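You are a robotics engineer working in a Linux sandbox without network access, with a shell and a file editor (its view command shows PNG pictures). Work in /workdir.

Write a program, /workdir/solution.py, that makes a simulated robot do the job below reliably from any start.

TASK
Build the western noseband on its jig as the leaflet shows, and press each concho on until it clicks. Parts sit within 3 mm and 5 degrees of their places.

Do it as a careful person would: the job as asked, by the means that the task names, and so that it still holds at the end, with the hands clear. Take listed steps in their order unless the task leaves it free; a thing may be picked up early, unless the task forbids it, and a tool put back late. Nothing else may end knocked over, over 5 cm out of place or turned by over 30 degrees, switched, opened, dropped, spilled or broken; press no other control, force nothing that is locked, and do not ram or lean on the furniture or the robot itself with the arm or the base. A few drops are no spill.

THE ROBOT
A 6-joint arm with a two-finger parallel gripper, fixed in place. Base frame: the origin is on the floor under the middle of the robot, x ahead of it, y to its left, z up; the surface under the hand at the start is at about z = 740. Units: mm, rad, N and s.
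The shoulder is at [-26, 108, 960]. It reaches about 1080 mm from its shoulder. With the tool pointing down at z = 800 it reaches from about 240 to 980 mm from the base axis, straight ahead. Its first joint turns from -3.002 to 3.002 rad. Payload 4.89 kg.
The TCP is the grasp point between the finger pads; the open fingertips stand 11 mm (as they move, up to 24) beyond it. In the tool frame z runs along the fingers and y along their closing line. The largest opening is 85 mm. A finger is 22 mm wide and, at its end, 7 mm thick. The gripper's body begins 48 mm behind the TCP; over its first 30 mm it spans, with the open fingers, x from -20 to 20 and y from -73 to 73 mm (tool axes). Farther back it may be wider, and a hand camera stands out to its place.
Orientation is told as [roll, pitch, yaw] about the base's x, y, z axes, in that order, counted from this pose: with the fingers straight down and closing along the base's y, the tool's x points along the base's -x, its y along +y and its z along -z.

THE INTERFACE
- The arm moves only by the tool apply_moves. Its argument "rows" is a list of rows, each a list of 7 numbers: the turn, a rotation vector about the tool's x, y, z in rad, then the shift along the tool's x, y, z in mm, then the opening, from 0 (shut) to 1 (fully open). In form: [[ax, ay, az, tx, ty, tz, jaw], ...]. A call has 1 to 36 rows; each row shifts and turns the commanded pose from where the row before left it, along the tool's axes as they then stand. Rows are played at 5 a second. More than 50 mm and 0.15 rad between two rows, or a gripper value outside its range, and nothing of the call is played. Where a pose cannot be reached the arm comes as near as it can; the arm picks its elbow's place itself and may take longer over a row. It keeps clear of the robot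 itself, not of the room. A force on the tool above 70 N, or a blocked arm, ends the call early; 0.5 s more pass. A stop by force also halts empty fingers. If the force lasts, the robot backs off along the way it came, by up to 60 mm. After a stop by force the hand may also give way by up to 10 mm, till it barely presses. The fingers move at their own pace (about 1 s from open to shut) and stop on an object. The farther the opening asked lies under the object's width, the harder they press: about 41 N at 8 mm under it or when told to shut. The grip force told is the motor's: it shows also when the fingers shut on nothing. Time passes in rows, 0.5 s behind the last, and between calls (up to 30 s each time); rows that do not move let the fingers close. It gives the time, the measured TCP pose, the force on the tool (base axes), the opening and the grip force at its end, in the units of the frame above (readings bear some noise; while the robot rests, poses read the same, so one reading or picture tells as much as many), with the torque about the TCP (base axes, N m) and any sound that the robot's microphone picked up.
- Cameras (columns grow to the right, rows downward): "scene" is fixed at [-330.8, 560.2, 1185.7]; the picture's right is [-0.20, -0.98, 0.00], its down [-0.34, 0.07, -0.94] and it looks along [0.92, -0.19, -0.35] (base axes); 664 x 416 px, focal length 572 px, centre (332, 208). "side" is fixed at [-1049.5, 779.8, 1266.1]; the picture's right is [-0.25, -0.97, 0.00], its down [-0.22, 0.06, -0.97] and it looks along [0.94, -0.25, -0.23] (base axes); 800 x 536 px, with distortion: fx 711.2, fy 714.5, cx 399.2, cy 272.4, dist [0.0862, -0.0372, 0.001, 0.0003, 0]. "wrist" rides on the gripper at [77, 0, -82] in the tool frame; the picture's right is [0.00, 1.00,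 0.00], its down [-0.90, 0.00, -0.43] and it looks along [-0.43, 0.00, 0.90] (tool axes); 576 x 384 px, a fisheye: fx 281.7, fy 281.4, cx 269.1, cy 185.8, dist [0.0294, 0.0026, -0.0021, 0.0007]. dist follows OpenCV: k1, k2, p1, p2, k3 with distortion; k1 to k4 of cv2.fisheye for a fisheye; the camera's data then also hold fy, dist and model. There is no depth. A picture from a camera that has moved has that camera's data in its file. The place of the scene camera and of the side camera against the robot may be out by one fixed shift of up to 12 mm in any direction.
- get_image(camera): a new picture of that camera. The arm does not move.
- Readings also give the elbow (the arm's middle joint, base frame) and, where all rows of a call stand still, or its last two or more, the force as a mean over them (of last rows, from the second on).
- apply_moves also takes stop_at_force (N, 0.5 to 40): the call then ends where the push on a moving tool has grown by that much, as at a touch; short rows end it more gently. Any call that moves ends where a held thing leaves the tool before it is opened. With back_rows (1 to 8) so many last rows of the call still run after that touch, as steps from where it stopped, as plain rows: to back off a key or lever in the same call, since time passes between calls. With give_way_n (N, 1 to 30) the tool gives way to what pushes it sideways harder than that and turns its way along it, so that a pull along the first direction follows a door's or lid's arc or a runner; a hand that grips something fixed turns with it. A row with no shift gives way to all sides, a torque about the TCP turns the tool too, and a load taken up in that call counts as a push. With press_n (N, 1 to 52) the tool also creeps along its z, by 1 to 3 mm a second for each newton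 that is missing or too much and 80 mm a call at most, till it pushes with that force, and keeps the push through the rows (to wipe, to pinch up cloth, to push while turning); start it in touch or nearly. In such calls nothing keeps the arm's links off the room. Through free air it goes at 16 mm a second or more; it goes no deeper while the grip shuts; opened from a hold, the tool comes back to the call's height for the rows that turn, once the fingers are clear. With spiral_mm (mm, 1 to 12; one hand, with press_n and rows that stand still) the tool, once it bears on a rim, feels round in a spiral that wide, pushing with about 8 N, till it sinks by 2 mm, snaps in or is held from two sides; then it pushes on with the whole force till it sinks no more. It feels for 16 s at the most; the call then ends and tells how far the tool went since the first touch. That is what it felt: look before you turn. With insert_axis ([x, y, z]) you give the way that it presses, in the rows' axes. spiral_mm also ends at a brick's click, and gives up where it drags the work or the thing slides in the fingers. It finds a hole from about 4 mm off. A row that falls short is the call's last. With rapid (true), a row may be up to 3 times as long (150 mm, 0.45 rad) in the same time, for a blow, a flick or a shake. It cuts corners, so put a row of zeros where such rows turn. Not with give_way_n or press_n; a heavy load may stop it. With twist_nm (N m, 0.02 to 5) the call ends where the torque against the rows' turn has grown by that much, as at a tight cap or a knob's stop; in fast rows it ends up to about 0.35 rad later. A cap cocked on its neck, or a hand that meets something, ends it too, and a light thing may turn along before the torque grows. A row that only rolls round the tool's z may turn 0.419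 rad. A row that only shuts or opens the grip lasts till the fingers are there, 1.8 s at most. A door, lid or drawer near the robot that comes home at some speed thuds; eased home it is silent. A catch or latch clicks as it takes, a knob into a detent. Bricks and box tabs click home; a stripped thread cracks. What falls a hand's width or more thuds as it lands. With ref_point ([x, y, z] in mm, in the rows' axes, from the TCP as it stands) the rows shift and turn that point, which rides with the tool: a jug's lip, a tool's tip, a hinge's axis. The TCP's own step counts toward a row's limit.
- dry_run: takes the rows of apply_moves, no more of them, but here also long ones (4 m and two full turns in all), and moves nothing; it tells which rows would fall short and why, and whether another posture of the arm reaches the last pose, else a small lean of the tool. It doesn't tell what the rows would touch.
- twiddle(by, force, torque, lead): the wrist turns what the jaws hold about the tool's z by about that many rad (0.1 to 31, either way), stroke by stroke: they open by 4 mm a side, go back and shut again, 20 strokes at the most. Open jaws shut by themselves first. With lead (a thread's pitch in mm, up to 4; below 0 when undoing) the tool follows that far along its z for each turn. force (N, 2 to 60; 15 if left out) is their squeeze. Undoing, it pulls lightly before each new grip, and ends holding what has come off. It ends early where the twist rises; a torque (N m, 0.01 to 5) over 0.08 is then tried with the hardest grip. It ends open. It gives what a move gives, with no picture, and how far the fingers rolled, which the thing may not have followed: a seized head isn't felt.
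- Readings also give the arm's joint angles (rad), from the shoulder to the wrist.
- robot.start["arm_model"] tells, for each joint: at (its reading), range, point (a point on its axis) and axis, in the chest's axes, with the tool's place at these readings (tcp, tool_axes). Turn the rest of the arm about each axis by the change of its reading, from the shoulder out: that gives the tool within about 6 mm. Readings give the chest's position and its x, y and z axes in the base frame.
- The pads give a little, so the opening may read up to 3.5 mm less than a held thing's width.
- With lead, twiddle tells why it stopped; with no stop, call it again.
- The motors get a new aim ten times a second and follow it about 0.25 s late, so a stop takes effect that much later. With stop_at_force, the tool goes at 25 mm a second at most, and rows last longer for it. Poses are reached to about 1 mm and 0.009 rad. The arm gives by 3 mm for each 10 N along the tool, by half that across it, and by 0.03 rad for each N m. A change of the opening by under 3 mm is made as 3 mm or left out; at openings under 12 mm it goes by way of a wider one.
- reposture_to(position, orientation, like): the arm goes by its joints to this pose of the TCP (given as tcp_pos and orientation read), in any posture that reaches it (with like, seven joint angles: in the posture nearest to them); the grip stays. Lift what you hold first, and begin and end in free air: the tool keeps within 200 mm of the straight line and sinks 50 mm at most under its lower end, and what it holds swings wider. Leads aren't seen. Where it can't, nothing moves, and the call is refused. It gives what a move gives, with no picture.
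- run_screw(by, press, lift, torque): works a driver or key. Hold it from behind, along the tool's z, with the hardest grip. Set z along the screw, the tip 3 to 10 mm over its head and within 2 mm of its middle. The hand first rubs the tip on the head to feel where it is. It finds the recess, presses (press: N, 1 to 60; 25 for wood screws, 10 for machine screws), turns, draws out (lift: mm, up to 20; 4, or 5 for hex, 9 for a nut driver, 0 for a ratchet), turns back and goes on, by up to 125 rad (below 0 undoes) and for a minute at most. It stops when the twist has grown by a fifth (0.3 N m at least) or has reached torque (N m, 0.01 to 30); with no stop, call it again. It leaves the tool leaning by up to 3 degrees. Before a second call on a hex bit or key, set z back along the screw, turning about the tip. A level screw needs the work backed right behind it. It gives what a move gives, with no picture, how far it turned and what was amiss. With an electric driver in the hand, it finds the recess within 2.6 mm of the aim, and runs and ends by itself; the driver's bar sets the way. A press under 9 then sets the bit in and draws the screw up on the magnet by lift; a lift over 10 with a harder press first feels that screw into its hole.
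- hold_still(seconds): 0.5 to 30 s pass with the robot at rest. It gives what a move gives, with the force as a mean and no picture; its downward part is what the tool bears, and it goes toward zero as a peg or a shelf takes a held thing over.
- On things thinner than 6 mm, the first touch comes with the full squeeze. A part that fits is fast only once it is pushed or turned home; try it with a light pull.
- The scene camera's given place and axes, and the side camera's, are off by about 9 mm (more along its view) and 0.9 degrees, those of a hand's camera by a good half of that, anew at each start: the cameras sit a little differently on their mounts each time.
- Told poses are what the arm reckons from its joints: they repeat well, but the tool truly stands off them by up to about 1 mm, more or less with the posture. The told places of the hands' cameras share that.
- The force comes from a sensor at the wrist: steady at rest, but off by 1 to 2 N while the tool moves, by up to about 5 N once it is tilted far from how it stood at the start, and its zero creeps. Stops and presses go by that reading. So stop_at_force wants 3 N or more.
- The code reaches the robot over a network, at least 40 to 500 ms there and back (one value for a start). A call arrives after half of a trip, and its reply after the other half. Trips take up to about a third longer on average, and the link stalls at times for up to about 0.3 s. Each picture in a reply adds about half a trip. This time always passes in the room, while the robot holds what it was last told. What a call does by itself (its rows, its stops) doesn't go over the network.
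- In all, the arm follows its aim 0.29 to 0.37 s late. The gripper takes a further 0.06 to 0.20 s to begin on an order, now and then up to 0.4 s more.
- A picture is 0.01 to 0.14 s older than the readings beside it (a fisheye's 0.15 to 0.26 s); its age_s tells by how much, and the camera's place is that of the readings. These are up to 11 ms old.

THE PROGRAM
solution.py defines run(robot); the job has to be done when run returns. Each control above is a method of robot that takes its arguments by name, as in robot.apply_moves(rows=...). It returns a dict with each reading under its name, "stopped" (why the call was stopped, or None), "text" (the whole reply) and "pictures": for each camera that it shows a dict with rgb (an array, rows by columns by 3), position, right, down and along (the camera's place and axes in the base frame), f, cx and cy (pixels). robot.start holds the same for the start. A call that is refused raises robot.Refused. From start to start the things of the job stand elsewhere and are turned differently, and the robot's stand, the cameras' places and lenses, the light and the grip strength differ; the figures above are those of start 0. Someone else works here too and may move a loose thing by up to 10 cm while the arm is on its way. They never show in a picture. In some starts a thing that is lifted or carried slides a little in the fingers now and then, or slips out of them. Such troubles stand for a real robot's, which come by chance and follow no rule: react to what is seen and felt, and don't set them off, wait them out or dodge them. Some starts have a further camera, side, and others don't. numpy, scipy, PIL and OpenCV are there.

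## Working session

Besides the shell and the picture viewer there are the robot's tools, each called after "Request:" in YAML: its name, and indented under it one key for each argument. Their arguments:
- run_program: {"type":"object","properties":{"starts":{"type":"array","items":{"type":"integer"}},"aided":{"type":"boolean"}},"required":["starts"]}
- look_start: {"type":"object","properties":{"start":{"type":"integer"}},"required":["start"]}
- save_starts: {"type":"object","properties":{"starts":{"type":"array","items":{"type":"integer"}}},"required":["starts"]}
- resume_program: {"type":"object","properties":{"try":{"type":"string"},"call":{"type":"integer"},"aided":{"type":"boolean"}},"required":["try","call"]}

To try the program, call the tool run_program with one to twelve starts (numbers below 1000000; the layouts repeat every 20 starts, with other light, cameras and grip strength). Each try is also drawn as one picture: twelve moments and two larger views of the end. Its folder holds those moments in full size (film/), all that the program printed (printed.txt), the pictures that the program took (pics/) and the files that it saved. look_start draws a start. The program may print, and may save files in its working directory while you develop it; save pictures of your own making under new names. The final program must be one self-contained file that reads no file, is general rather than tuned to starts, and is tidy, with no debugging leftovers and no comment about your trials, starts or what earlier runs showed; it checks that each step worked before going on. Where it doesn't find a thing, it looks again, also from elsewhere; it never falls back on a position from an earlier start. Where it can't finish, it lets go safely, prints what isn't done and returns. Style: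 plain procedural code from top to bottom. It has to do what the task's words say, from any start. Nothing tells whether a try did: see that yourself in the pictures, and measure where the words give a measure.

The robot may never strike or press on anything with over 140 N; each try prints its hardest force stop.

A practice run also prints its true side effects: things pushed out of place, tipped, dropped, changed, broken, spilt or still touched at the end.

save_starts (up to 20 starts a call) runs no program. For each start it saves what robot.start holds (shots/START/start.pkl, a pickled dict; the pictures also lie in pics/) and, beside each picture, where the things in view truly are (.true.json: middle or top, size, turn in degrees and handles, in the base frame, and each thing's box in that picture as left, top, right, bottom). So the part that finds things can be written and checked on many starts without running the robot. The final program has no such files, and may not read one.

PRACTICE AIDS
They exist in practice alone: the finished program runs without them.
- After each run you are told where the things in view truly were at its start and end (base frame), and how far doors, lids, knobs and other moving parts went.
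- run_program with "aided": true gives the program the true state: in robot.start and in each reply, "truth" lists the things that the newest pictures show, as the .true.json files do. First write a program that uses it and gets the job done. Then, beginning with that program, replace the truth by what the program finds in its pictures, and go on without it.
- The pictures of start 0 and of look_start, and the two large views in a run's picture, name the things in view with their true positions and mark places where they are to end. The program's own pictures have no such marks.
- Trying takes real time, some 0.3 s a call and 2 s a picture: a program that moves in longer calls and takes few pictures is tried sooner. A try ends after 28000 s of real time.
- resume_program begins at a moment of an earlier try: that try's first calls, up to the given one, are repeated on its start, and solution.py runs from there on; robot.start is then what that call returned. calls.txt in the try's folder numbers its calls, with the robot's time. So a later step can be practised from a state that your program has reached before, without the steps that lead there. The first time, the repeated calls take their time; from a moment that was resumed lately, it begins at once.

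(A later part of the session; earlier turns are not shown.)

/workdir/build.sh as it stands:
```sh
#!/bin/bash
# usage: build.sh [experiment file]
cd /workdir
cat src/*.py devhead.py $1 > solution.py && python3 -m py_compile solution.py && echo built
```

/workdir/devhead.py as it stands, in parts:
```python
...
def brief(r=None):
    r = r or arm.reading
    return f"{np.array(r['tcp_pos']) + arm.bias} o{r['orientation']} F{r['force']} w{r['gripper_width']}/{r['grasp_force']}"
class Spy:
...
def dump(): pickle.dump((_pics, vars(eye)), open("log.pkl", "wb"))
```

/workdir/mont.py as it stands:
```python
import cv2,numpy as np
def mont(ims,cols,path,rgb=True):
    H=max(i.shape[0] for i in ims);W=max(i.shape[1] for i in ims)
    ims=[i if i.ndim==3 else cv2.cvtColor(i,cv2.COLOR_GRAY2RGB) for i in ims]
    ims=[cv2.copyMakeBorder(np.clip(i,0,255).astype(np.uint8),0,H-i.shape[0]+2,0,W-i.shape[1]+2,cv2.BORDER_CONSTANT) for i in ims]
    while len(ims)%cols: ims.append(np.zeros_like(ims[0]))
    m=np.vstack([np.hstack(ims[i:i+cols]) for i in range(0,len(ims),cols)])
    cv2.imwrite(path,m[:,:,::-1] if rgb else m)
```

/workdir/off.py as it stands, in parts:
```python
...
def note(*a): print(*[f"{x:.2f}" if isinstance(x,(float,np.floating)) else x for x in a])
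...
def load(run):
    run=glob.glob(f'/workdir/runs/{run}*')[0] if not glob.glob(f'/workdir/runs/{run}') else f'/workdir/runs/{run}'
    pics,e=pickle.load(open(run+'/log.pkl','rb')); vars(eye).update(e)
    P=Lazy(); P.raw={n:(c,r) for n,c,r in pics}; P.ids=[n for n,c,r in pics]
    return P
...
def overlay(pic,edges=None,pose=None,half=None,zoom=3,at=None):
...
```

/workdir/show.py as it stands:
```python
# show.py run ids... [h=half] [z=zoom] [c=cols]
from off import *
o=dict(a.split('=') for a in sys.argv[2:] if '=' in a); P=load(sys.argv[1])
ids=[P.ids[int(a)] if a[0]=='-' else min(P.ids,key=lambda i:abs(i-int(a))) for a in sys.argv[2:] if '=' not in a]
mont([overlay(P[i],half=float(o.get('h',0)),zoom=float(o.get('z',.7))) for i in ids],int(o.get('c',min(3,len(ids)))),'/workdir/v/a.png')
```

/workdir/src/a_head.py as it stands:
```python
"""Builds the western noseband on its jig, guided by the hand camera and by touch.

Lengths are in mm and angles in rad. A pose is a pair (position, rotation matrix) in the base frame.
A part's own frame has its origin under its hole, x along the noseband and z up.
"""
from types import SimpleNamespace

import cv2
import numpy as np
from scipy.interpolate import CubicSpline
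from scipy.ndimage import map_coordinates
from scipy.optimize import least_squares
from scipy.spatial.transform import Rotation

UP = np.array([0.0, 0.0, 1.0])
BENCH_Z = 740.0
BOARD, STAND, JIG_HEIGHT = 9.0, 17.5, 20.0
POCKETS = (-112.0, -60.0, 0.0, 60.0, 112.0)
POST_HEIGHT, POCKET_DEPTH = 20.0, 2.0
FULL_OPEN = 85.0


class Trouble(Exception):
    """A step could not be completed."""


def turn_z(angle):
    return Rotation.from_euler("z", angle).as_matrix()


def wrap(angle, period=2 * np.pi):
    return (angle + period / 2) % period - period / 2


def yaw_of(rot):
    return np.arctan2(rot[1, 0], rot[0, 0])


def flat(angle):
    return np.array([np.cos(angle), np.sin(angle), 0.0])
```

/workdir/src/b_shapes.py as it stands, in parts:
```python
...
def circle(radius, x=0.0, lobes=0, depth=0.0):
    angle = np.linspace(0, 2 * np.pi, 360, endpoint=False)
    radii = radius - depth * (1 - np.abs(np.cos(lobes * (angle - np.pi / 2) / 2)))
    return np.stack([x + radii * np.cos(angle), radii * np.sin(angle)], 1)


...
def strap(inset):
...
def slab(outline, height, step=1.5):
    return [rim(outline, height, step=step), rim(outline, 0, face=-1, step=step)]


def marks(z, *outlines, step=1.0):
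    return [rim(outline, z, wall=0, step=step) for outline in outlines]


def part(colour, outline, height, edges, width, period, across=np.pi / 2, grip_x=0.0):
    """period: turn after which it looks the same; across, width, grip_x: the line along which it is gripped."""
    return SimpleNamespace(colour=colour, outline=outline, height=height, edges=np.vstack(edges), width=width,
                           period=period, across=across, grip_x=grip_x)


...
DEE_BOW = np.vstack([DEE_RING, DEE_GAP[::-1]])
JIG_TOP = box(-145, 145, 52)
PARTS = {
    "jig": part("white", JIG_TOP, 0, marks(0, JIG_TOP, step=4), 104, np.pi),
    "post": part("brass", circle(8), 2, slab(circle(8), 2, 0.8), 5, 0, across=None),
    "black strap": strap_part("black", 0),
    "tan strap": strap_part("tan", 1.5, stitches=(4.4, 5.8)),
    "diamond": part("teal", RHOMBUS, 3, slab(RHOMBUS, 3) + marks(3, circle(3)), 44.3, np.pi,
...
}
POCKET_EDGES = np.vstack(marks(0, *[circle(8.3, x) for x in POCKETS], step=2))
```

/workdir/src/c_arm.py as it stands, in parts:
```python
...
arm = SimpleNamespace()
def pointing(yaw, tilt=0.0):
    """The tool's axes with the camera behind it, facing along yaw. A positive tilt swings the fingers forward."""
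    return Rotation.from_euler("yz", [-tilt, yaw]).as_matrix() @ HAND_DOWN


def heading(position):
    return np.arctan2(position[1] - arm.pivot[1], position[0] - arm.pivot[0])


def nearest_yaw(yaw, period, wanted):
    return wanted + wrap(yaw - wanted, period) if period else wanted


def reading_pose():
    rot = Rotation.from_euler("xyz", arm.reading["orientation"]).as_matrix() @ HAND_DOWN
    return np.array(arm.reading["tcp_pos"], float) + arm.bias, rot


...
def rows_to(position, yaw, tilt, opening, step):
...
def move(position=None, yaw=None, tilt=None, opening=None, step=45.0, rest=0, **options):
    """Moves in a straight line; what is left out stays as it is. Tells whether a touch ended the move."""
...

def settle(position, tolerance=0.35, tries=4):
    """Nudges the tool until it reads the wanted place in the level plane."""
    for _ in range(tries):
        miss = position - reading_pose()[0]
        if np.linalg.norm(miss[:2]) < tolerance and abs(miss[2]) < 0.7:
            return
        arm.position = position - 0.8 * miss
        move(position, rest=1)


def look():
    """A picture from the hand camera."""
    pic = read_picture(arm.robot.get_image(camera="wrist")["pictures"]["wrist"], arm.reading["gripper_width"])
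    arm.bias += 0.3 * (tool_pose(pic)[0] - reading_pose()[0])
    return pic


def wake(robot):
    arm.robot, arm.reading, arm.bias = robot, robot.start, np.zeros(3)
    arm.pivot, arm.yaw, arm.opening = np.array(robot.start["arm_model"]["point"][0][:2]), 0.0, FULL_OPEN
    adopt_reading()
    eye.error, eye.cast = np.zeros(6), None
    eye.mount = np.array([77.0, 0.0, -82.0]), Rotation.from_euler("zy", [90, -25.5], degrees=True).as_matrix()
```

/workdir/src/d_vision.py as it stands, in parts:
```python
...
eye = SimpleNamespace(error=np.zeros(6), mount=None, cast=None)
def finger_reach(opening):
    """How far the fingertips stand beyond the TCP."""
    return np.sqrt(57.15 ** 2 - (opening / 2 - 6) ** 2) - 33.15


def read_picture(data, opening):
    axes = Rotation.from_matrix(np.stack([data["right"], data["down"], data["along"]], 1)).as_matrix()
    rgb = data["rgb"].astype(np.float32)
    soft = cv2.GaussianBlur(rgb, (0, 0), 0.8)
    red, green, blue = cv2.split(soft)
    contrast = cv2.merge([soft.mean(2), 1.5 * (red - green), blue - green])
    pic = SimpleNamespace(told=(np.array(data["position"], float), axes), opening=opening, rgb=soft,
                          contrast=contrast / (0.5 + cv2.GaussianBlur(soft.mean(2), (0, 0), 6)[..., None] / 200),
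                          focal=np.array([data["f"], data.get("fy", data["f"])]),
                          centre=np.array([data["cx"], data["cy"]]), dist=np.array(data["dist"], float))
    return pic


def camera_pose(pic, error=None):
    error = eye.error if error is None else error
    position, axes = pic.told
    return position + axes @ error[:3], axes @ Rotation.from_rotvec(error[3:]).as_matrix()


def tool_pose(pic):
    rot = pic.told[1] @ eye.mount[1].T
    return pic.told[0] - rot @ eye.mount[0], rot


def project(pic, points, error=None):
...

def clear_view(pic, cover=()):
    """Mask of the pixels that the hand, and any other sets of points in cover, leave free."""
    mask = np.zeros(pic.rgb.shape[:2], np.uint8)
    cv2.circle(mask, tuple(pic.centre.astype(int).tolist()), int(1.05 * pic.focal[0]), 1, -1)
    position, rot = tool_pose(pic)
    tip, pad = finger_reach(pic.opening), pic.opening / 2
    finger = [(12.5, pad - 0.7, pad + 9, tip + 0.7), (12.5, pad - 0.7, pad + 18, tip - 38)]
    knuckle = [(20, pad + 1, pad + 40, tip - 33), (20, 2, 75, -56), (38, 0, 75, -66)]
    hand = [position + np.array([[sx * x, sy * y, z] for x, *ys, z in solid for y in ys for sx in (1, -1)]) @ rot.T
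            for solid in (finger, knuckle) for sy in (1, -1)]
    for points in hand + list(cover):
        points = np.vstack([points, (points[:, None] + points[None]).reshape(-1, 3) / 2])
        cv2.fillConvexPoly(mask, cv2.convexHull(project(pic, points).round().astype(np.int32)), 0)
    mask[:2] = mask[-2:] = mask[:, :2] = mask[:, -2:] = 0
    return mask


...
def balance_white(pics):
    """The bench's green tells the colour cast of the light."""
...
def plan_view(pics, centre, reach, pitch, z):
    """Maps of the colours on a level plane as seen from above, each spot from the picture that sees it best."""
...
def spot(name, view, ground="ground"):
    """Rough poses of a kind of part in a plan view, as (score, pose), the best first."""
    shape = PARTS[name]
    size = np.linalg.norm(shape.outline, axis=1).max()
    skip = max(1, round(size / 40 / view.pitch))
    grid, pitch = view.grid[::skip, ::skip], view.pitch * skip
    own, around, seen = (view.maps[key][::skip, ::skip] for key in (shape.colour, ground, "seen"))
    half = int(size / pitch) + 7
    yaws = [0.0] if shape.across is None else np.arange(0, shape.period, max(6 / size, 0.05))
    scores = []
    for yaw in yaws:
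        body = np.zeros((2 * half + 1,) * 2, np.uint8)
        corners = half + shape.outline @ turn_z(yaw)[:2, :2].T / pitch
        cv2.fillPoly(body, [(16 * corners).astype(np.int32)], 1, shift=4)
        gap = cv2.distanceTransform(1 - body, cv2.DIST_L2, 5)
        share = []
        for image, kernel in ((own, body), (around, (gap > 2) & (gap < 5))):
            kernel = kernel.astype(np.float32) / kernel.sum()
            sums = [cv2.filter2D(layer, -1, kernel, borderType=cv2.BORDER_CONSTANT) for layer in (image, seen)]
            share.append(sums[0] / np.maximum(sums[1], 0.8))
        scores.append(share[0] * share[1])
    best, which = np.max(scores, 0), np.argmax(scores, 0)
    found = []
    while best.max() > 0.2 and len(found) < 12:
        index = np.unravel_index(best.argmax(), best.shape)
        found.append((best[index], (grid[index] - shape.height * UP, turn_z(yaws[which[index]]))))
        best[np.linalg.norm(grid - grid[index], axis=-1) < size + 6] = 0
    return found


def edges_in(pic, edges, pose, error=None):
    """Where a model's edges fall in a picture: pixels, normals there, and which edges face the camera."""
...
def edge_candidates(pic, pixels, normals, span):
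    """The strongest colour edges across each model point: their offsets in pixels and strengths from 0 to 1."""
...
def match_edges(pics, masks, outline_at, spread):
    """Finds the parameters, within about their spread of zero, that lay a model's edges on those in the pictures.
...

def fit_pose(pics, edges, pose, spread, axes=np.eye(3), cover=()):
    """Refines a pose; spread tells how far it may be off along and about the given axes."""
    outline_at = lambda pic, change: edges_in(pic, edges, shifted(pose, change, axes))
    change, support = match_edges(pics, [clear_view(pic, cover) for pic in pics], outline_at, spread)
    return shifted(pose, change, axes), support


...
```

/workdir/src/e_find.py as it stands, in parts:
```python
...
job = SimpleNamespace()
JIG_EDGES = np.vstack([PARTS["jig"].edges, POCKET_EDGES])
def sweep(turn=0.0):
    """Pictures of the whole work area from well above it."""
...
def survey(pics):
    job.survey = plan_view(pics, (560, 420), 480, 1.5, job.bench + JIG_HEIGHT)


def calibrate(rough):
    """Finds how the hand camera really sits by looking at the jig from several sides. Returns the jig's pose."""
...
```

View /workdir/v/a.png

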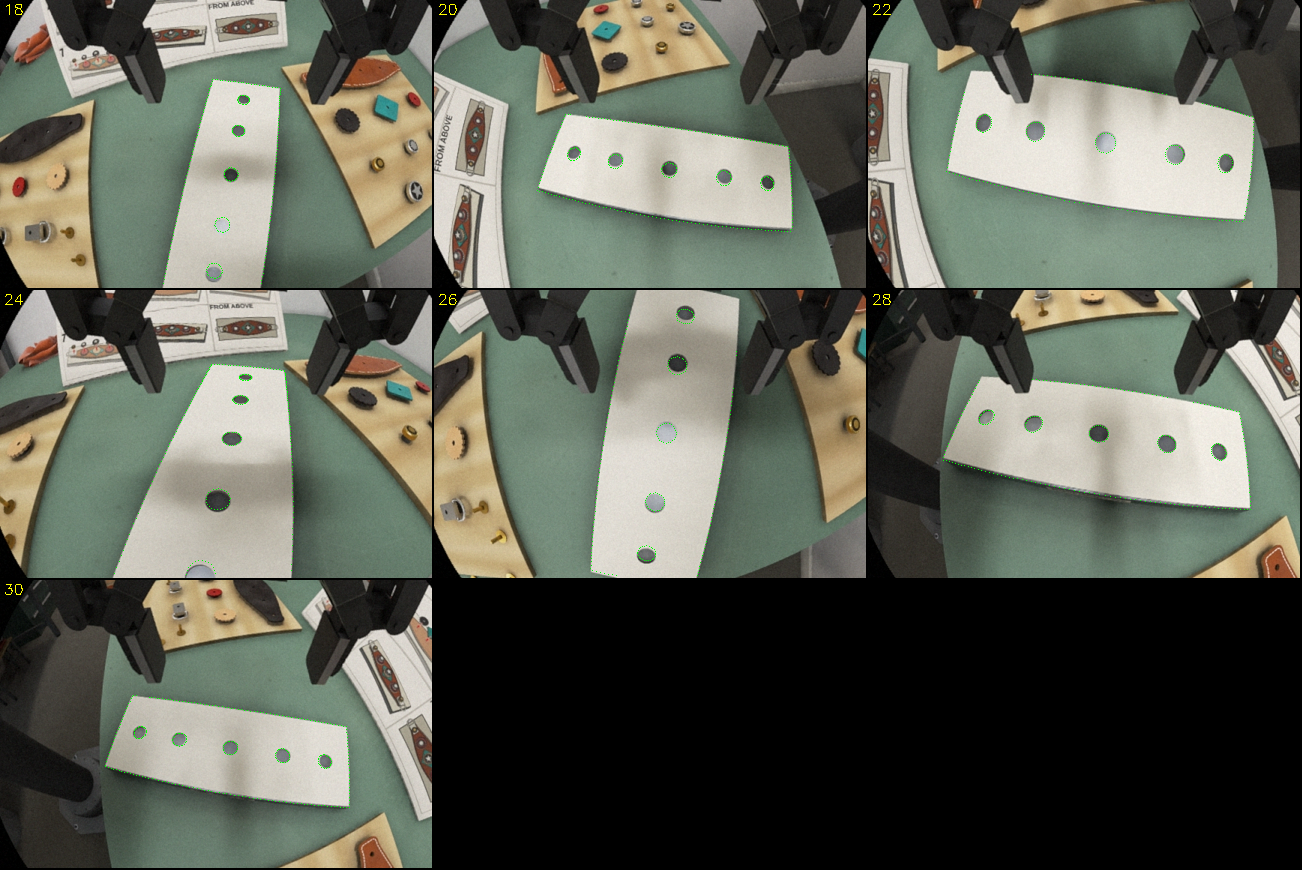

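```bash
cd /workdir && cat > t5.py <<'E'
from off import *
P=load('006'); job.bench=740
pics=[P[i] for i in P.ids[8:]]; masks=[clear_view(p) for p in pics]
g=np.r_[620.5,321.48,760,np.radians(20.8),3.68,-4.05,-0.3,-5.6e-3,1e-3,-5.8e-3,8.3]
at=lambda g:(g[:3],turn_z(g[3]))
pk=lambda r:np.vstack(marks(0,*[circle(8.3,x)*0+[x,0]+circle(r) for x in POCKETS],step=2*r/8.3*1.001))
ch,su=match_edges(pics,masks,lambda p,c:edges_in(p,pk((g+c)[10]),at(g+c),(g+c)[4:10]),[1,1,1,.004,1,1,1,.004,.004,.004,.3])
g=g+ch; print(g[:3],np.degrees(g[3]),g[4:7],g[7:10]*1e3,g[10],su)
eye.error=g[4:10]
E_=PARTS['jig'].edges
for p,m in zip(pics,masks):
    px,n,sh=edges_in(p,E_,at(g)); sh&=map_coordinates(m,px.T[::-1],order=0)>0
    out=np.cross(E_[:,1],UP)
    E2=E_.copy(); E2[:,0]+=out; sc=((edges_in(p,E2,at(g))[0]-px)*n).sum(1)
    pl,st=edge_candidates(p,px,n,5); d=pl[:,0]/sc
    v=(camera_pose(p)[0]-g[:3])@turn_z(g[3])
    s=''
    for o in ([1,0],[-1,0],[0,1],[0,-1]):
        k=sh&(out[:,:2]@o>.9)
        s+=f' | {o} '+(f'{np.median(d[k]):5.2f}±{np.std(d[k]):.2f} px{np.median(pl[k,0]*np.sign(sc[k])):5.2f}' if k.sum()>3 else ' '*18)
    print(v.round(),s)
mont([overlay(P[28],JIG_EDGES,at(g),half=45,zoom=5,at=g[:3]+turn_z(g[3])@q) for q in ([140,-48,0],[-140,-48,0],[0,-48,0],[-130,40,0],[0,0,0],[60,0,0])],3,'v/a.png')
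E
python3 t5.py
```

```text
[620.51 321.52 760.1 ] 20.815840306566944 [ 3.72 -4.06 -0.31] [-5.68  0.29 -6.32] 8.232849102911784 [0.77 0.95 0.86 0.88 0.81 0.93 0.91]
[-77. -11. 231.]  | [1, 0] -1.55±0.18 px-0.99 | [-1, 0]                    | [0, 1] -1.83±0.10 px-2.00 | [0, -1] -1.50±0.13 px-1.66
[ -5.  79. 211.]  | [1, 0] -1.75±0.12 px-1.52 | [-1, 0] -1.70±0.11 px-1.56 | [0, 1] -1.11±0.52 px-1.42 | [0, -1] -1.63±0.16 px-1.52
[  3.  24. 170.]  | [1, 0] -1.50±0.09 px-1.50 | [-1, 0] -1.62±0.14 px-1.60 | [0, 1] -1.46±0.09 px-2.21 | [0, -1] -1.71±0.07 px-2.29
[-126.  -18.  124.]  | [1, 0] -1.73±0.33 px-0.68 | [-1, 0]                    | [0, 1] -1.84±0.11 px-2.24 | [0, -1] -1.74±0.49 px-2.33
[ -7.   1. 171.]  | [1, 0]                    | [-1, 0] -1.88±0.07 px-1.92 | [0, 1] -1.78±0.10 px-2.60 | [0, -1] -1.74±0.07 px-2.57
[ 13. -82. 160.]  | [1, 0] -1.85±0.11 px-1.86 | [-1, 0] -1.63±0.21 px-1.43 | [0, 1] -1.72±0.13 px-1.72 | [0, -1] -1.58±0.77 px-2.41
[ 13. -82. 220.]  | [1, 0] -1.94±0.15 px-1.83 | [-1, 0] -1.55±0.14 px-1.30 | [0, 1] -1.72±0.14 px-1.54 | [0, -1] -1.21±0.51 px-1.44
```

View /workdir/v/a.png

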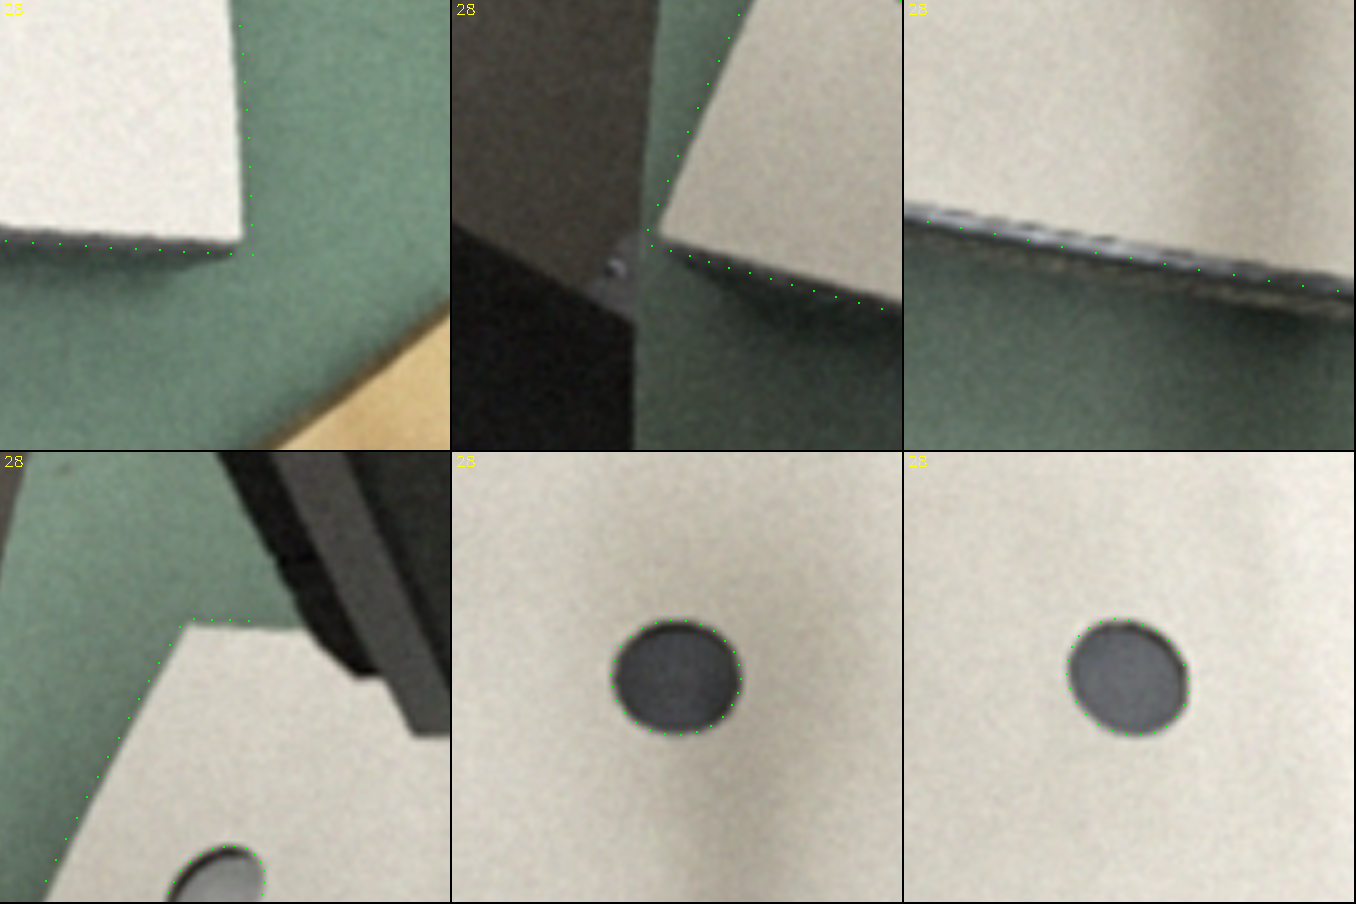

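```bash
cd /workdir && sed -i 's/JIG_TOP = box(-145, 145, 52)/JIG_TOP = box(-143.3, 143.3, 50.3)/; s/circle(8.3, x)/circle(8.25, x)/' src/b_shapes.py && ./build.sh x1.py
```

```text
built
```

Request:
run_program:
  starts: [0]

```text
start 0: the program ran to its end; ended at 168 s after 114 calls; force stops 0; side effects: none; picture: runs/007_start0/film.png
truly, at the start (base frame, mm): noseband jig middle [621.0, 322.0, 750.0], turned 21.0 degrees; rivet post middle [294.0, 460.0, 750.0], turned -148.0 degrees; rivet post middle [443.0, 462.0, 759.0], turned 118.0 degrees; rivet post middle [284.0, 610.0, 759.0], turned 47.0 degrees; rivet post middle [375.0, 397.0, 759.0], turned 37.0 degrees; rivet post middle [426.0, 426.0, 759.0], turned -33.0 degrees; black backing strap middle [483.0, 660.0, 760.0], turned -45.0 degrees; tan stitched strap middle [908.0, 212.0, 760.0], turned -42.0 degrees; turquoise diamond middle [850.0, 148.0, 759.0], turned -42.0 degrees; black rosette middle [357.0, 664.0, 759.0], turned -45.0 degrees; black rosette middle [778.0, 214.0, 759.0], turned -42.0 degrees; red rosette middle [422.0, 599.0, 759.0], turned -45.0 degrees; red rosette middle [923.0, 83.0, 759.0], turned -42.0 degrees; natural rosette middle [487.0, 534.0, 759.0], turned -45.0 degrees; dee clip middle [330.0, 580.0, 761.0], turned -45.0 degrees; dee clip middle [408.0, 503.0, 761.0], turned -45.0 degrees
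truly, at the end (base frame, mm): noseband jig middle [621.0, 322.0, 750.0], turned 21.0 degrees; rivet post middle [294.0, 460.0, 750.0], turned -148.0 degrees; rivet post middle [677.0, 343.0, 767.0], turned 96.0 degrees; rivet post middle [284.0, 610.0, 759.0], turned 47.0 degrees; rivet post middle [375.0, 397.0, 759.0], turned 37.0 degrees; rivet post middle [426.0, 426.0, 759.0], turned -33.0 degrees; black backing strap middle [483.0, 660.0, 760.0], turned -45.0 degrees; tan stitched strap middle [908.0, 212.0, 760.0], turned -42.0 degrees; turquoise diamond middle [850.0, 148.0, 759.0], turned -42.0 degrees; black rosette middle [357.0, 664.0, 759.0], turned -45.0 degrees; black rosette middle [778.0, 214.0, 759.0], turned -42.0 degrees; red rosette middle [422.0, 599.0, 759.0], turned -45.0 degrees; red rosette middle [923.0, 83.0, 759.0], turned -42.0 degrees; natural rosette middle [487.0, 534.0, 759.0], turned -45.0 degrees; dee clip middle [330.0, 580.0, 761.0], turned -45.0 degrees; dee clip middle [408.0, 503.0, 761.0], turned -45.0 degrees
```

```bash
cd /workdir && cat runs/007_start0/notes.txt | grep -v '   !' ; grep '   !' runs/007_start0/notes.txt | head -3; python3 show.py 007 -7 -6 -5 -4 -3 -2 -1 h=60 z=2.5 c=4
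```

```text
[30] calibration 0.16 [ 3.86 -3.88 -0.43] [-5.54 -0.38 -4.82] [ 0.03  0.   -0.02] [ 0.13 -0.15 -0.  ] [0.87 0.85 0.91 0.91 0.88 0.92 0.86]
[30] [620.48 321.52 760.28] 20.73 [-0.11 -0.72 -0.14]
[34] [442.47 461.68 749.68] [0.85 0.64]
[36] [442.03 460.67 780.18] o[-0.001, 0.0, 0.883] F[0.2, -0.2, 0.5] w30.4/0.1
[37] [442.43 461.67 780.08] o[-0.001, 0.002, 0.883] F[0.3, 0.0, 0.2] w30.4/0.1
[38] [442.43 461.67 779.98] o[-0.001, 0.0, 0.883] F[0.3, -0.2, 0.3] w4.8/37.8
[43] jig [620.57 321.67 760.04] [0.87]
[43] inhand [-0.05 -0.04 29.96] [0.44]
[46] (0, 0) first [ 0.29  0.21 -0.51] settled [0.09 0.31 0.49] 1 end [ 0.27  0.09 -2.11] [0.4, -0.2, 0.9]
[48] (0, 0.5) first [ 0.24 -0.23 -0.21] settled [ 0.24 -0.23 -0.21] 0 end [ 0.28  0.31 -2.01] [0.2, -0.1, 0.8]
[50] (0, 1) first [-0.22 -0.27 -0.21] settled [-0.22 -0.27 -0.21] 0 end [-0.47  0.61 -2.11] [0.3, -0.1, 0.5]
[52] (0, 1.5) first [ 0.22  0.1  -0.11] settled [ 0.22  0.1  -0.11] 0 end [ 0.39  0.71 -0.31] [0.5, -1.5, -0.6]
[54] (0, 2) first [-0.04 -0.34  0.29] settled [-0.04 -0.34  0.29] 0 end [-0.15  0.78 -0.41] [0.7, -1.6, -0.5]
[57] (0, 3) first [-0.35 -0.01  0.89] settled [-0.15  0.09 -0.21] 1 end [0.16 2.78 0.69] [0.3, -0.1, 0.4]
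[63] (0, -0.5) first [ 0.25  0.44 -0.11] settled [-0.05 -0.56 -0.31] 4 end [-0.03 -0.66 -2.01] [0.3, 0.5, 0.4]
[69] (0, -1) first [-0.89 -0.62 -0.11] settled [-0.59 -0.72 -0.01] 4 end [-0.48 -0.64 -0.41] [0.2, 0.8, -0.7]
[72] (0, -1.5) first [-0.14 -0.58  0.69] settled [ 0.06 -0.08 -0.21] 1 end [-0.07 -1.55  1.19] [0.1, -0.3, 0.3]
[74] (0.5, 0) first [-0.04  0.26 -0.51] settled [-0.04  0.26 -0.51] 0 end [ 0.54  0.17 -2.21] [0.5, -0.5, 0.7]
[80] (1, 0) first [-0.38 -0.28 -0.11] settled [-0.58  0.12  0.79] 4 end [ 0.54  0.17 -2.01] [0.2, 0.2, 0.7]
[86] (1.5, 0) first [-0.22  0.38 -0.71] settled [ 0.18 -0.72 -0.21] 4 end [ 0.9   0.19 -2.01] [0.0, -0.3, 0.6]
[91] (-0.5, 0) first [-0.47  0.05 -0.21] settled [-0.17 -0.05 -0.31] 3 end [-0.35  0.2  -2.11] [0.3, -0.1, 0.5]
[97] (-1, 0) first [ 0.47  0.49 -0.01] settled [ 0.47  0.59 -0.11] 4 end [-0.35  0.2  -2.21] [0.1, -0.1, 0.4]
[103] (-1.5, 0) first [-0.1   0.44 -0.21] settled [ 0.5  -0.06  0.19] 4 end [-0.27 -0.07 -2.11] [0.7, 0.1, 0.6]
[109] (0, 0) first [-0.41 -0.59 -0.11] settled [-0.51 -0.19  0.79] 4 end [-0.24 -0.2  -1.91] [0.0, 0.1, 0.8]
[46]    ! [676.86 342.96 788.17] o[0.002, 0.002, 0.51] F[0.4, -0.2, 0.9] w4.8/37.8 ["stopped in row 4: the force on the tool changed by as much as was asked; the commanded pose now lies on the row's line, as far along as the tool got"]
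[48]    ! [676.76 343.16 788.27] o[0.002, 0.002, 0.51] F[0.2, -0.1, 0.8] w4.8/37.9 ["stopped in row 4: the force on the tool changed by as much as was asked; the commanded pose now lies on the row's line, as far along as the tool got"]
[50]    ! [675.96 343.06 788.17] o[0.002, 0.002, 0.51] F[0.3, -0.1, 0.5] w4.8/38.0 ["stopped in row 4: the force on the tool changed by as much as was asked; the commanded pose now lies on the row's line, as far along as the tool got"]
```

View /workdir/v/a.png

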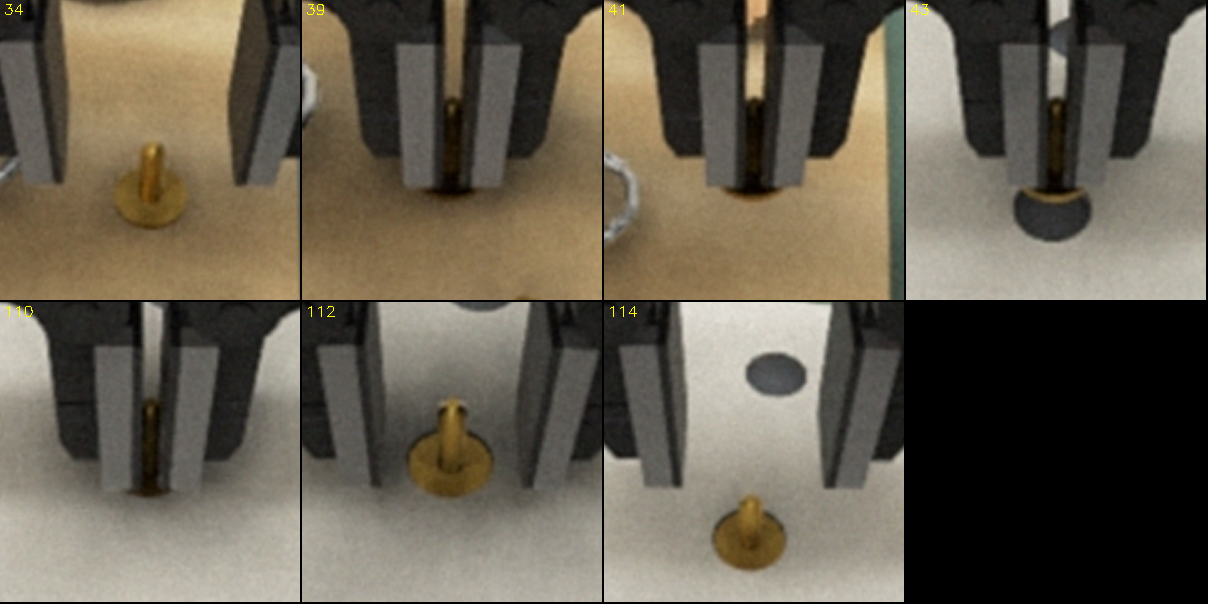

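```bash
cd /workdir
python3 - <<'E'
import re
s=open('src/a_head.py').read()
s=s.replace('POST_HEIGHT, POCKET_DEPTH = 20.0, 2.0','POST_HEIGHT, POCKET_DEPTH = 20.0, 3.0')
s=s.replace('''

class Trouble''','''
# The leaflet's steps: part, place along the jig, height of its underside over the jig's top.
STEPS = ([("post", x, -POCKET_DEPTH) for x in POCKETS]
         + [("black strap", 0, 0), ("tan strap", 0, 3)]
         + [("diamond", 0, 6), ("black rosette", -60, 6), ("black rosette", 60, 6)]
         + [("dee clip", -112, 6), ("dee clip", 112, 6)]
         + [("natural rosette", 0, 9), ("red rosette", -60, 9), ("red rosette", 60, 9)]
         + [("star concho", 0, 12), ("silver concho", -60, 12), ("silver concho", 60, 12)]
         + [("brass concho", -112, 12), ("brass concho", 112, 12)])


class Trouble''')
s=s.replace('''def flat(angle):
    return np.array([np.cos(angle), np.sin(angle), 0.0])
''','''def flat(angle):
    return np.array([np.cos(angle), np.sin(angle), 0.0])


def compose(pose, inner):
    return pose[0] + pose[1] @ inner[0], pose[1] @ inner[1]


def relative(pose, frame):
    return (pose[0] - frame[0]) @ frame[1], frame[1].T @ pose[1]


def lean_of(rot):
    return np.arccos(np.clip(rot[2, 2], -1, 1))
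''')
open('src/a_head.py','w').write(s)
s=open('src/b_shapes.py').read()
s=s.replace('''part("white", JIG_TOP, 0,''','''part("white", np.vstack([JIG_TOP, JIG_TOP[:1], strap(-2), strap(-2)[:1]]), 0,''')
s=s.replace('''part("brass", circle(8), 2, slab(circle(8), 2, 0.8), 5''','''part("brass", circle(8), 2.5, slab(circle(8), 2.5, 0.8), 5''')
open('src/b_shapes.py','w').write(s)
s=open('src/d_vision.py').read()
s=s.replace('''def clear_view(pic, cover=()):
    """Mask of the pixels that the hand, and any other sets of points in cover, leave free."""''','''def clear_view(pic, past_load=True):
    """Mask of the pixels that the hand, and what it holds, leave free."""''')
s=s.replace("for points in hand + list(cover):","for points in hand + [position + load @ rot.T for load in pic.load if past_load]:")
s=s.replace("def read_picture(data, opening):","def read_picture(data, opening, load=()):").replace("opening=opening, rgb=soft,","opening=opening, load=load, rgb=soft,")
s=s.replace("axes=np.eye(3), cover=()):","axes=np.eye(3), past_load=True):").replace("clear_view(pic, cover) for","clear_view(pic, past_load) for")
s=s.replace('''        corners = half + shape.outline @ turn_z(yaw)[:2, :2].T / pitch
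        cv2.fillPoly(body, [(16 * corners).astype(np.int32)], 1, shift=4)
        gap = cv2.distanceTransform(1 - body, cv2.DIST_L2, 5)
''','''        corners = (16 * (half + shape.outline @ turn_z(yaw)[:2, :2].T / pitch)).astype(np.int32)
        hull = cv2.fillConvexPoly(body.copy(), cv2.convexHull(corners), 1, shift=4)
        cv2.fillPoly(body, [corners], 1, shift=4)
        gap = cv2.distanceTransform(1 - hull, cv2.DIST_L2, 5)
''')
open('src/d_vision.py','w').write(s)
s=open('src/c_arm.py').read()
s=s.replace('''    pic = read_picture(arm.robot.get_image(camera="wrist")["pictures"]["wrist"], arm.reading["gripper_width"])
''','''    data = arm.robot.get_image(camera="wrist")["pictures"]["wrist"]
    pic = read_picture(data, arm.reading["gripper_width"], arm.load)
''')
s=s.replace("arm.robot, arm.reading, arm.bias = robot, robot.start, np.zeros(3)","arm.robot, arm.reading, arm.bias, arm.load = robot, robot.start, np.zeros(3), []")
s=s.replace('''def settle(''','''def reachable(position, yaw, tilt):
    yaw = nearest_yaw(yaw, 2 * np.pi, heading(position) - 0.2)
    rows = rows_to(position, yaw, tilt, arm.opening, 60.0)[:36]
    return "fall short" not in arm.robot.dry_run(rows=np.array(rows).tolist())["text"]


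def settle(''')
open('src/c_arm.py','w').write(s)
s=open('src/e_find.py').read()
s+='''def radius_of(position):
    return np.linalg.norm(position[:2] - arm.pivot)


def travel(position, yaw=None, tilt=None, opening=None, rest=2):
    """Rises clear of everything on the bench, then goes to a place."""
    if arm.position[2] < job.bench + 68:
        move(np.r_[arm.position[:2], job.bench + 71], step=20)
    move(position, yaw, tilt, opening, rest=rest)


def look_at(point, yaw, height, opening=None):
    place = np.r_[point[:2], job.bench + height]
    travel(place - max(0, radius_of(place) - 935 + height / 4) * flat(heading(place)), yaw, 0, opening)
    return look()


def find_front():
    """Turns the jig's frame so that its y axis points away from the side face with the label."""
    position, rot = job.jig
    rot = rot if rot[:, 1] @ flat(heading(position)) > 0 else rot @ turn_z(np.pi)
    pic = look_at(position - 70 * rot[:, 1], yaw_of(rot) + np.pi / 2, 85)
    along, down = np.meshgrid(np.arange(-120, 121, 2), np.arange(-14, -5))
    pixels = project(pic, position + np.stack([along, 0 * along - 52, down], -1) @ rot.T).astype(np.float32)
    level = cv2.remap(pic.rgb.mean(2), pixels, None, cv2.INTER_LINEAR)
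    contrast = np.percentile(level[abs(along) < 25], 75) / np.percentile(level[abs(along) > 70], 75)
    note("front", contrast)
    job.jig = position, rot if contrast > 1.6 else rot @ turn_z(np.pi)


def edges_of(name):
    return post_edges if name == "post" else PARTS[name].edges


def top_of(name):
    return job.bench + (BOARD if name == "post" else STAND) + PARTS[name].height


def examine(name, rough, yaw):
    """Looks at a part from two sides, last along yaw. Returns its pose, or None."""
    shape = PARTS[name]
    size = np.linalg.norm(shape.outline, axis=1).max()
    height, opening = (130, FULL_OPEN) if size > 100 else (72, max(40, shape.width + 24))
    side = yaw + np.radians(70) * (1 if wrap(heading(rough[0]) - yaw) > 0 else -1)
    pics = [look_at(rough[0], side, height, opening), look_at(rough[0], yaw, height)]
    view = plan_view(pics, rough[0], size + 40, 1.0, top_of(name))
    found = [pose for score, pose in spot(name, view) if np.linalg.norm((pose[0] - rough[0])[:2]) < 15]
    if not found:
        return None
    turn = 0.08 if shape.across else shape.period / 3
    pose, support = fit_pose(pics, edges_of(name), found[0], [2, 2, 2, 0, 0, turn])
    note("examine", name, pose[0], np.degrees(yaw_of(pose[1])), support)
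    return pose if support.min() > 0.35 else None


'''
open('src/e_find.py','w').write(s)
E
cat > src/f_handle.py <<'E'
# ---------------------------------------------------------------- picking and placing

def seat_of(step):
    name, along, height = step
    return compose(job.jig, (np.array([along, 0.0, height]), turn_z(np.pi if name == "dee clip" and along < 0 else 0)))


def grip_yaw(name, pose, seat):
    """The tool's yaw for picking a part that suits both the place where it lies and the place where it goes."""
    shape, here = PARTS[name], heading(pose[0])
    if shape.across is None:
        return nearest_yaw(yaw_of(pose[1]) + shape.period / 2, shape.period, here)
    turn = wrap(yaw_of(seat[1]) - yaw_of(pose[1]), shape.period)
    options = [yaw_of(pose[1]) + way * shape.across + side for way in (1, -1) for side in (np.pi / 2, -np.pi / 2)]
    return min(options, key=lambda yaw: wrap(yaw - here) ** 2 + 2 * wrap(yaw + turn - heading(seat[0])) ** 2)


def grip_tilt(position, yaw):
    """The least tilt with which the arm reaches a place."""
    if radius_of(position) < 880:
        return 0.0
    for tilt in np.sign(np.cos(yaw - heading(position))) * np.radians([0, 4, 8, 12, 16, 20, 25]):
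        if reachable(position + 30 * UP + 4 * flat(heading(position)), yaw, tilt):
            return tilt
    raise Trouble("a part lies out of reach")


def pick(name, pose, yaw):
    """Takes hold of a part and lifts it. Returns its pose in the tool's frame, or None."""
    shape = PARTS[name]
    tips = pose[0] + shape.grip_x * pose[1][:, 0]
    tips[2] += {"post": 8.0}.get(name, 1.5 if "concho" in name else -1.2)
    if name == "post":
        tips[2] = max(tips[2], job.bench + BOARD + 1.5)
    tilt = grip_tilt(tips + 20 * UP, yaw)
    place = tips - finger_reach(shape.width) * pointing(yaw, tilt)[:, 2]
    opening = min(max(shape.width + 14, 24), FULL_OPEN)
    travel(place + 22 * UP, yaw, tilt, opening, rest=1)
    if move(place, stop_at_force=4, rest=1):
        move(place + 30 * UP)
        return None
    settle(place, 0.6, 2)
    move(opening=0)
    note("gripped", name, brief(), place, np.degrees(tilt))
    grip = relative(pose, reading_pose())
    move(arm.position + 12 * UP, step=6)
    return grip


def tool_for(pose, grip, period, wanted):
    """Place, yaw and tilt of the tool that put a held part at a pose, with the yaw as near to the wanted one as may be."""
    up = grip[1][:, 2]
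    tilt = np.arctan2(up[0], -up[2])
    yaw = nearest_yaw(yaw_of(pose[1]) - yaw_of(pointing(0, tilt) @ grip[1]), period, wanted)
    return pose[0] - pointing(yaw, tilt) @ grip[0], yaw, tilt


def fit_grip(name, pic, grip):
    tool = tool_pose(pic)
    pose, support = fit_pose([pic], edges_of(name), compose(tool, grip),
                             [1.5, 0.5, 1, 0.01, 0.03, 0.04 if PARTS[name].period else 0], tool[1], past_load=False)
    new = relative(pose, tool)
    note("in hand", grip[0], new[0], np.degrees(Rotation.from_matrix(new[1] @ grip[1].T).as_rotvec()), support)
    return new, support[0]


def load_of(name, grip):
    shape = PARTS[name]
    outline = cv2.convexHull(shape.outline.astype(np.float32))[:, 0]
    outline = outline[::max(1, len(outline) // 24)] * (1 + 2 / np.linalg.norm(outline, axis=1).min())
    return [np.vstack([grip[0] + np.c_[outline, np.full(len(outline), z)] @ grip[1].T for z in (-1, shape.height + 1)])]


def place(step, grip):
    name, along, height = step
    shape, seat = PARTS[name], seat_of(step)
    wanted = arm.yaw if "strap" in name else nearest_yaw(yaw_of(seat[1]), np.pi, heading(seat[0]))
    if name == "post":
        wanted = heading(seat[0])
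    arm.load = load_of(name, grip)
    goal, yaw, tilt = tool_for(seat, grip, shape.period, wanted)
    over = (27 - height) * UP
    travel(np.r_[arm.position[:2], (goal + over)[2]], rest=0)
    if "strap" in name:
        move(goal + over - 60 * flat(heading(goal)))
        move(yaw=yaw)
    move(goal + over, yaw, tilt, rest=2)
    pic = look()
    jig, support = fit_pose([pic], PARTS["jig"].edges, job.jig, [1.5, 1.5, 0, 0, 0, 0.008])
    note("jig", relative(jig, job.jig)[0], np.degrees(yaw_of(relative(jig, job.jig)[1])), support)
    grip, support = fit_grip(name, pic, grip)
    goal, yaw, tilt = tool_for(seat, grip, shape.period, yaw)
    entry = goal + (5 if name == "post" else 19 - height) * UP
    move(entry, yaw, tilt, rest=1)
    settle(entry)
    note("entry miss", reading_pose()[0] - entry)
    touched = move(goal - 3 * UP, step=4, stop_at_force=7)
    note("down", touched, reading_pose()[0] - goal, arm.reading["force"])
    if "concho" in name:
        for force in (15, 25, 35):
            move(goal - 14 * UP, step=2, stop_at_force=force)
            note("press", force, reading_pose()[0] - goal, arm.reading["force"], arm.reading["text"][-200:].split("\n")[-1])
            if "click" in arm.reading["text"]:
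                break
    look()
    move(opening=min(max(shape.width + 10, 20), FULL_OPEN))
    arm.load = []
    move(np.r_[arm.position[:2], job.bench + 75], step=12, rest=2)
    pic = look()
    seat = seat[0], pointing(yaw, tilt) @ grip[1]
    pose, support = fit_pose([pic], edges_of(name), (seat[0], turn_z(yaw_of(seat[1]))), [0.5, 0.5, 2, 0.03, 0.03, 0.05 if shape.period else 0])
    off = relative(pose, seat_of(step))
    note("placed", name, off[0], np.degrees(wrap(yaw_of(off[1]), shape.period or 1e-9)), np.degrees(lean_of(off[1])), support)


E
cat > x2.py <<'E'
def run(robot):
    try: exp(Spy(robot))
    finally: dump()
def exp(robot):
    wake(robot); job.bench=BENCH_Z
    pics=sweep(); balance_white(pics); survey(pics)
    job.jig=calibrate(spot("jig",job.survey)[0][1]); job.bench=job.jig[0][2]-JIG_HEIGHT
    survey(pics); find_front()
    C={}
    for step in STEPS:
        name=step[0]
        if name not in C:
            C[name]=[p for s,p in spot(name,job.survey)]
            left=lambda p:p[0][1]>p[0][0]-150
            if name=='post': C[name]=[p for p in C[name] if left(p)]
            if name=='brass concho': C[name]=[p for p in C[name] if not left(p)]
        rough=C[name].pop(0)
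        note('----',step)
        pose=examine(name,rough,grip_yaw(name,rough,seat_of(step)))
        grip=pick(name,pose,grip_yaw(name,pose,seat_of(step)))
        place(step,grip)
    look_at(job.jig[0],yaw_of(job.jig[1])+np.pi/2,110,85)
E
./build.sh x2.py
```

```text
built
```

Request:
run_program:
  starts: [0]

```text
start 0: the program crashed; ended at 99 s after 59 calls; force stops 0; side effects: none; picture: runs/008_start0/film.png
truly, at the start (base frame, mm): noseband jig middle [621.0, 322.0, 750.0], turned 21.0 degrees; rivet post middle [294.0, 460.0, 750.0], turned -148.0 degrees; rivet post middle [443.0, 462.0, 759.0], turned 118.0 degrees; rivet post middle [284.0, 610.0, 759.0], turned 47.0 degrees; rivet post middle [375.0, 397.0, 759.0], turned 37.0 degrees; rivet post middle [426.0, 426.0, 759.0], turned -33.0 degrees; black backing strap middle [483.0, 660.0, 760.0], turned -45.0 degrees; tan stitched strap middle [908.0, 212.0, 760.0], turned -42.0 degrees; turquoise diamond middle [850.0, 148.0, 759.0], turned -42.0 degrees; black rosette middle [357.0, 664.0, 759.0], turned -45.0 degrees; black rosette middle [778.0, 214.0, 759.0], turned -42.0 degrees; red rosette middle [422.0, 599.0, 759.0], turned -45.0 degrees; red rosette middle [923.0, 83.0, 759.0], turned -42.0 degrees; natural rosette middle [487.0, 534.0, 759.0], turned -45.0 degrees; dee clip middle [330.0, 580.0, 761.0], turned -45.0 degrees; dee clip middle [408.0, 503.0, 761.0], turned -45.0 degrees
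truly, at the end (base frame, mm): noseband jig middle [621.0, 322.0, 750.0], turned 21.0 degrees; rivet post middle [294.0, 460.0, 750.0], turned -148.0 degrees; rivet post middle [443.0, 462.0, 759.0], turned 118.0 degrees; rivet post middle [725.0, 363.0, 767.0], turned 5.0 degrees; rivet post middle [375.0, 397.0, 759.0], turned 37.0 degrees; rivet post middle [367.0, 439.0, 759.0], turned -34.0 degrees; black backing strap middle [483.0, 660.0, 760.0], turned -45.0 degrees; tan stitched strap middle [908.0, 212.0, 760.0], turned -42.0 degrees; turquoise diamond middle [850.0, 148.0, 759.0], turned -42.0 degrees; black rosette middle [357.0, 664.0, 759.0], turned -45.0 degrees; black rosette middle [778.0, 214.0, 759.0], turned -42.0 degrees; red rosette middle [422.0, 599.0, 759.0], turned -45.0 degrees; red rosette middle [923.0, 83.0, 759.0], turned -42.0 degrees; natural rosette middle [487.0, 534.0, 759.0], turned -45.0 degrees; dee clip middle [330.0, 580.0, 761.0], turned -45.0 degrees; dee clip middle [408.0, 503.0, 761.0], turned -45.0 degrees
Traceback (most recent call last):
  File "solution.py", line 745, in run
    try: exp(Spy(robot))
         ~~~^^^^^^^^^^^^
  File "solution.py", line 763, in exp
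    grip=pick(name,pose,grip_yaw(name,pose,seat_of(step)))
                        ~~~~~~~~^^^^^^^^^^^^^^^^^^^^^^^^^
  File "solution.py", line 612, in grip_yaw
    shape, here = PARTS[name], heading(pose[0])
                                       ~~~~^^^
TypeError: 'NoneType' object is not subscriptable
```

```bash
cd /workdir && cat runs/008_start0/notes.txt | grep -v 'stopped in row' | cut -c1-220
```

```text
[30] calibration 0.14 [ 3.9  -3.88 -0.31] [-5.21 -0.49 -4.71] [ 0.01 -0.   -0.01] [ 0.03 -0.07 -0.03] [0.88 0.86 0.91 0.9  0.88 0.92 0.85]
[32] front 1.23
[32] ---- ('post', -112.0, -3.0)
[36] examine post [283.47 609.3  749.82] 0.00 [0.7  0.59]
[40] gripped post [283.27 609.19 782.29] o[0.003, 0.002, 1.22] F[-0.3, 0.1, 2.4] w4.8/37.9 [283.47 609.3  781.71] 0.00
[45] jig [0.04 0.1  0.  ] 0.04 [0.93]
[45] in hand [-0.24 -0.25 32.47] [-0.42 -0.24 32.31] [-0.    0.33  0.  ] [0.33]
[50] entry miss [-0.34 -0.    0.03]
[51] down True [0.16 0.4  0.53] [0.6, -0.5, 1.1]
[55] placed post [-0.11 -0.01  1.01] 0.00 1.24 [0.65]
[55] ---- ('post', -60.0, -3.0)
```

```bash
cd /workdir && python3 - <<'E'
s=open('x2.py').read()
s=s.replace('''        grip=pick(''','''        if pose is None:
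            V=plan_view([look_at(rough[0],heading(rough[0]),200,85)],rough[0],130,1.5,top_of(name))
            rough=[p for s,p in spot(name,V) if s>.5 and all(np.linalg.norm((p[0]-q[0])[:2])>20 for q in C[name])][0]
            pose=examine(name,rough,grip_yaw(name,rough,seat_of(step)))
        grip=pick(''')
open('x2.py','w').write(s)
E
./build.sh x2.py; python3 show.py 008 32 z=2 c=1
```

```text
built
```

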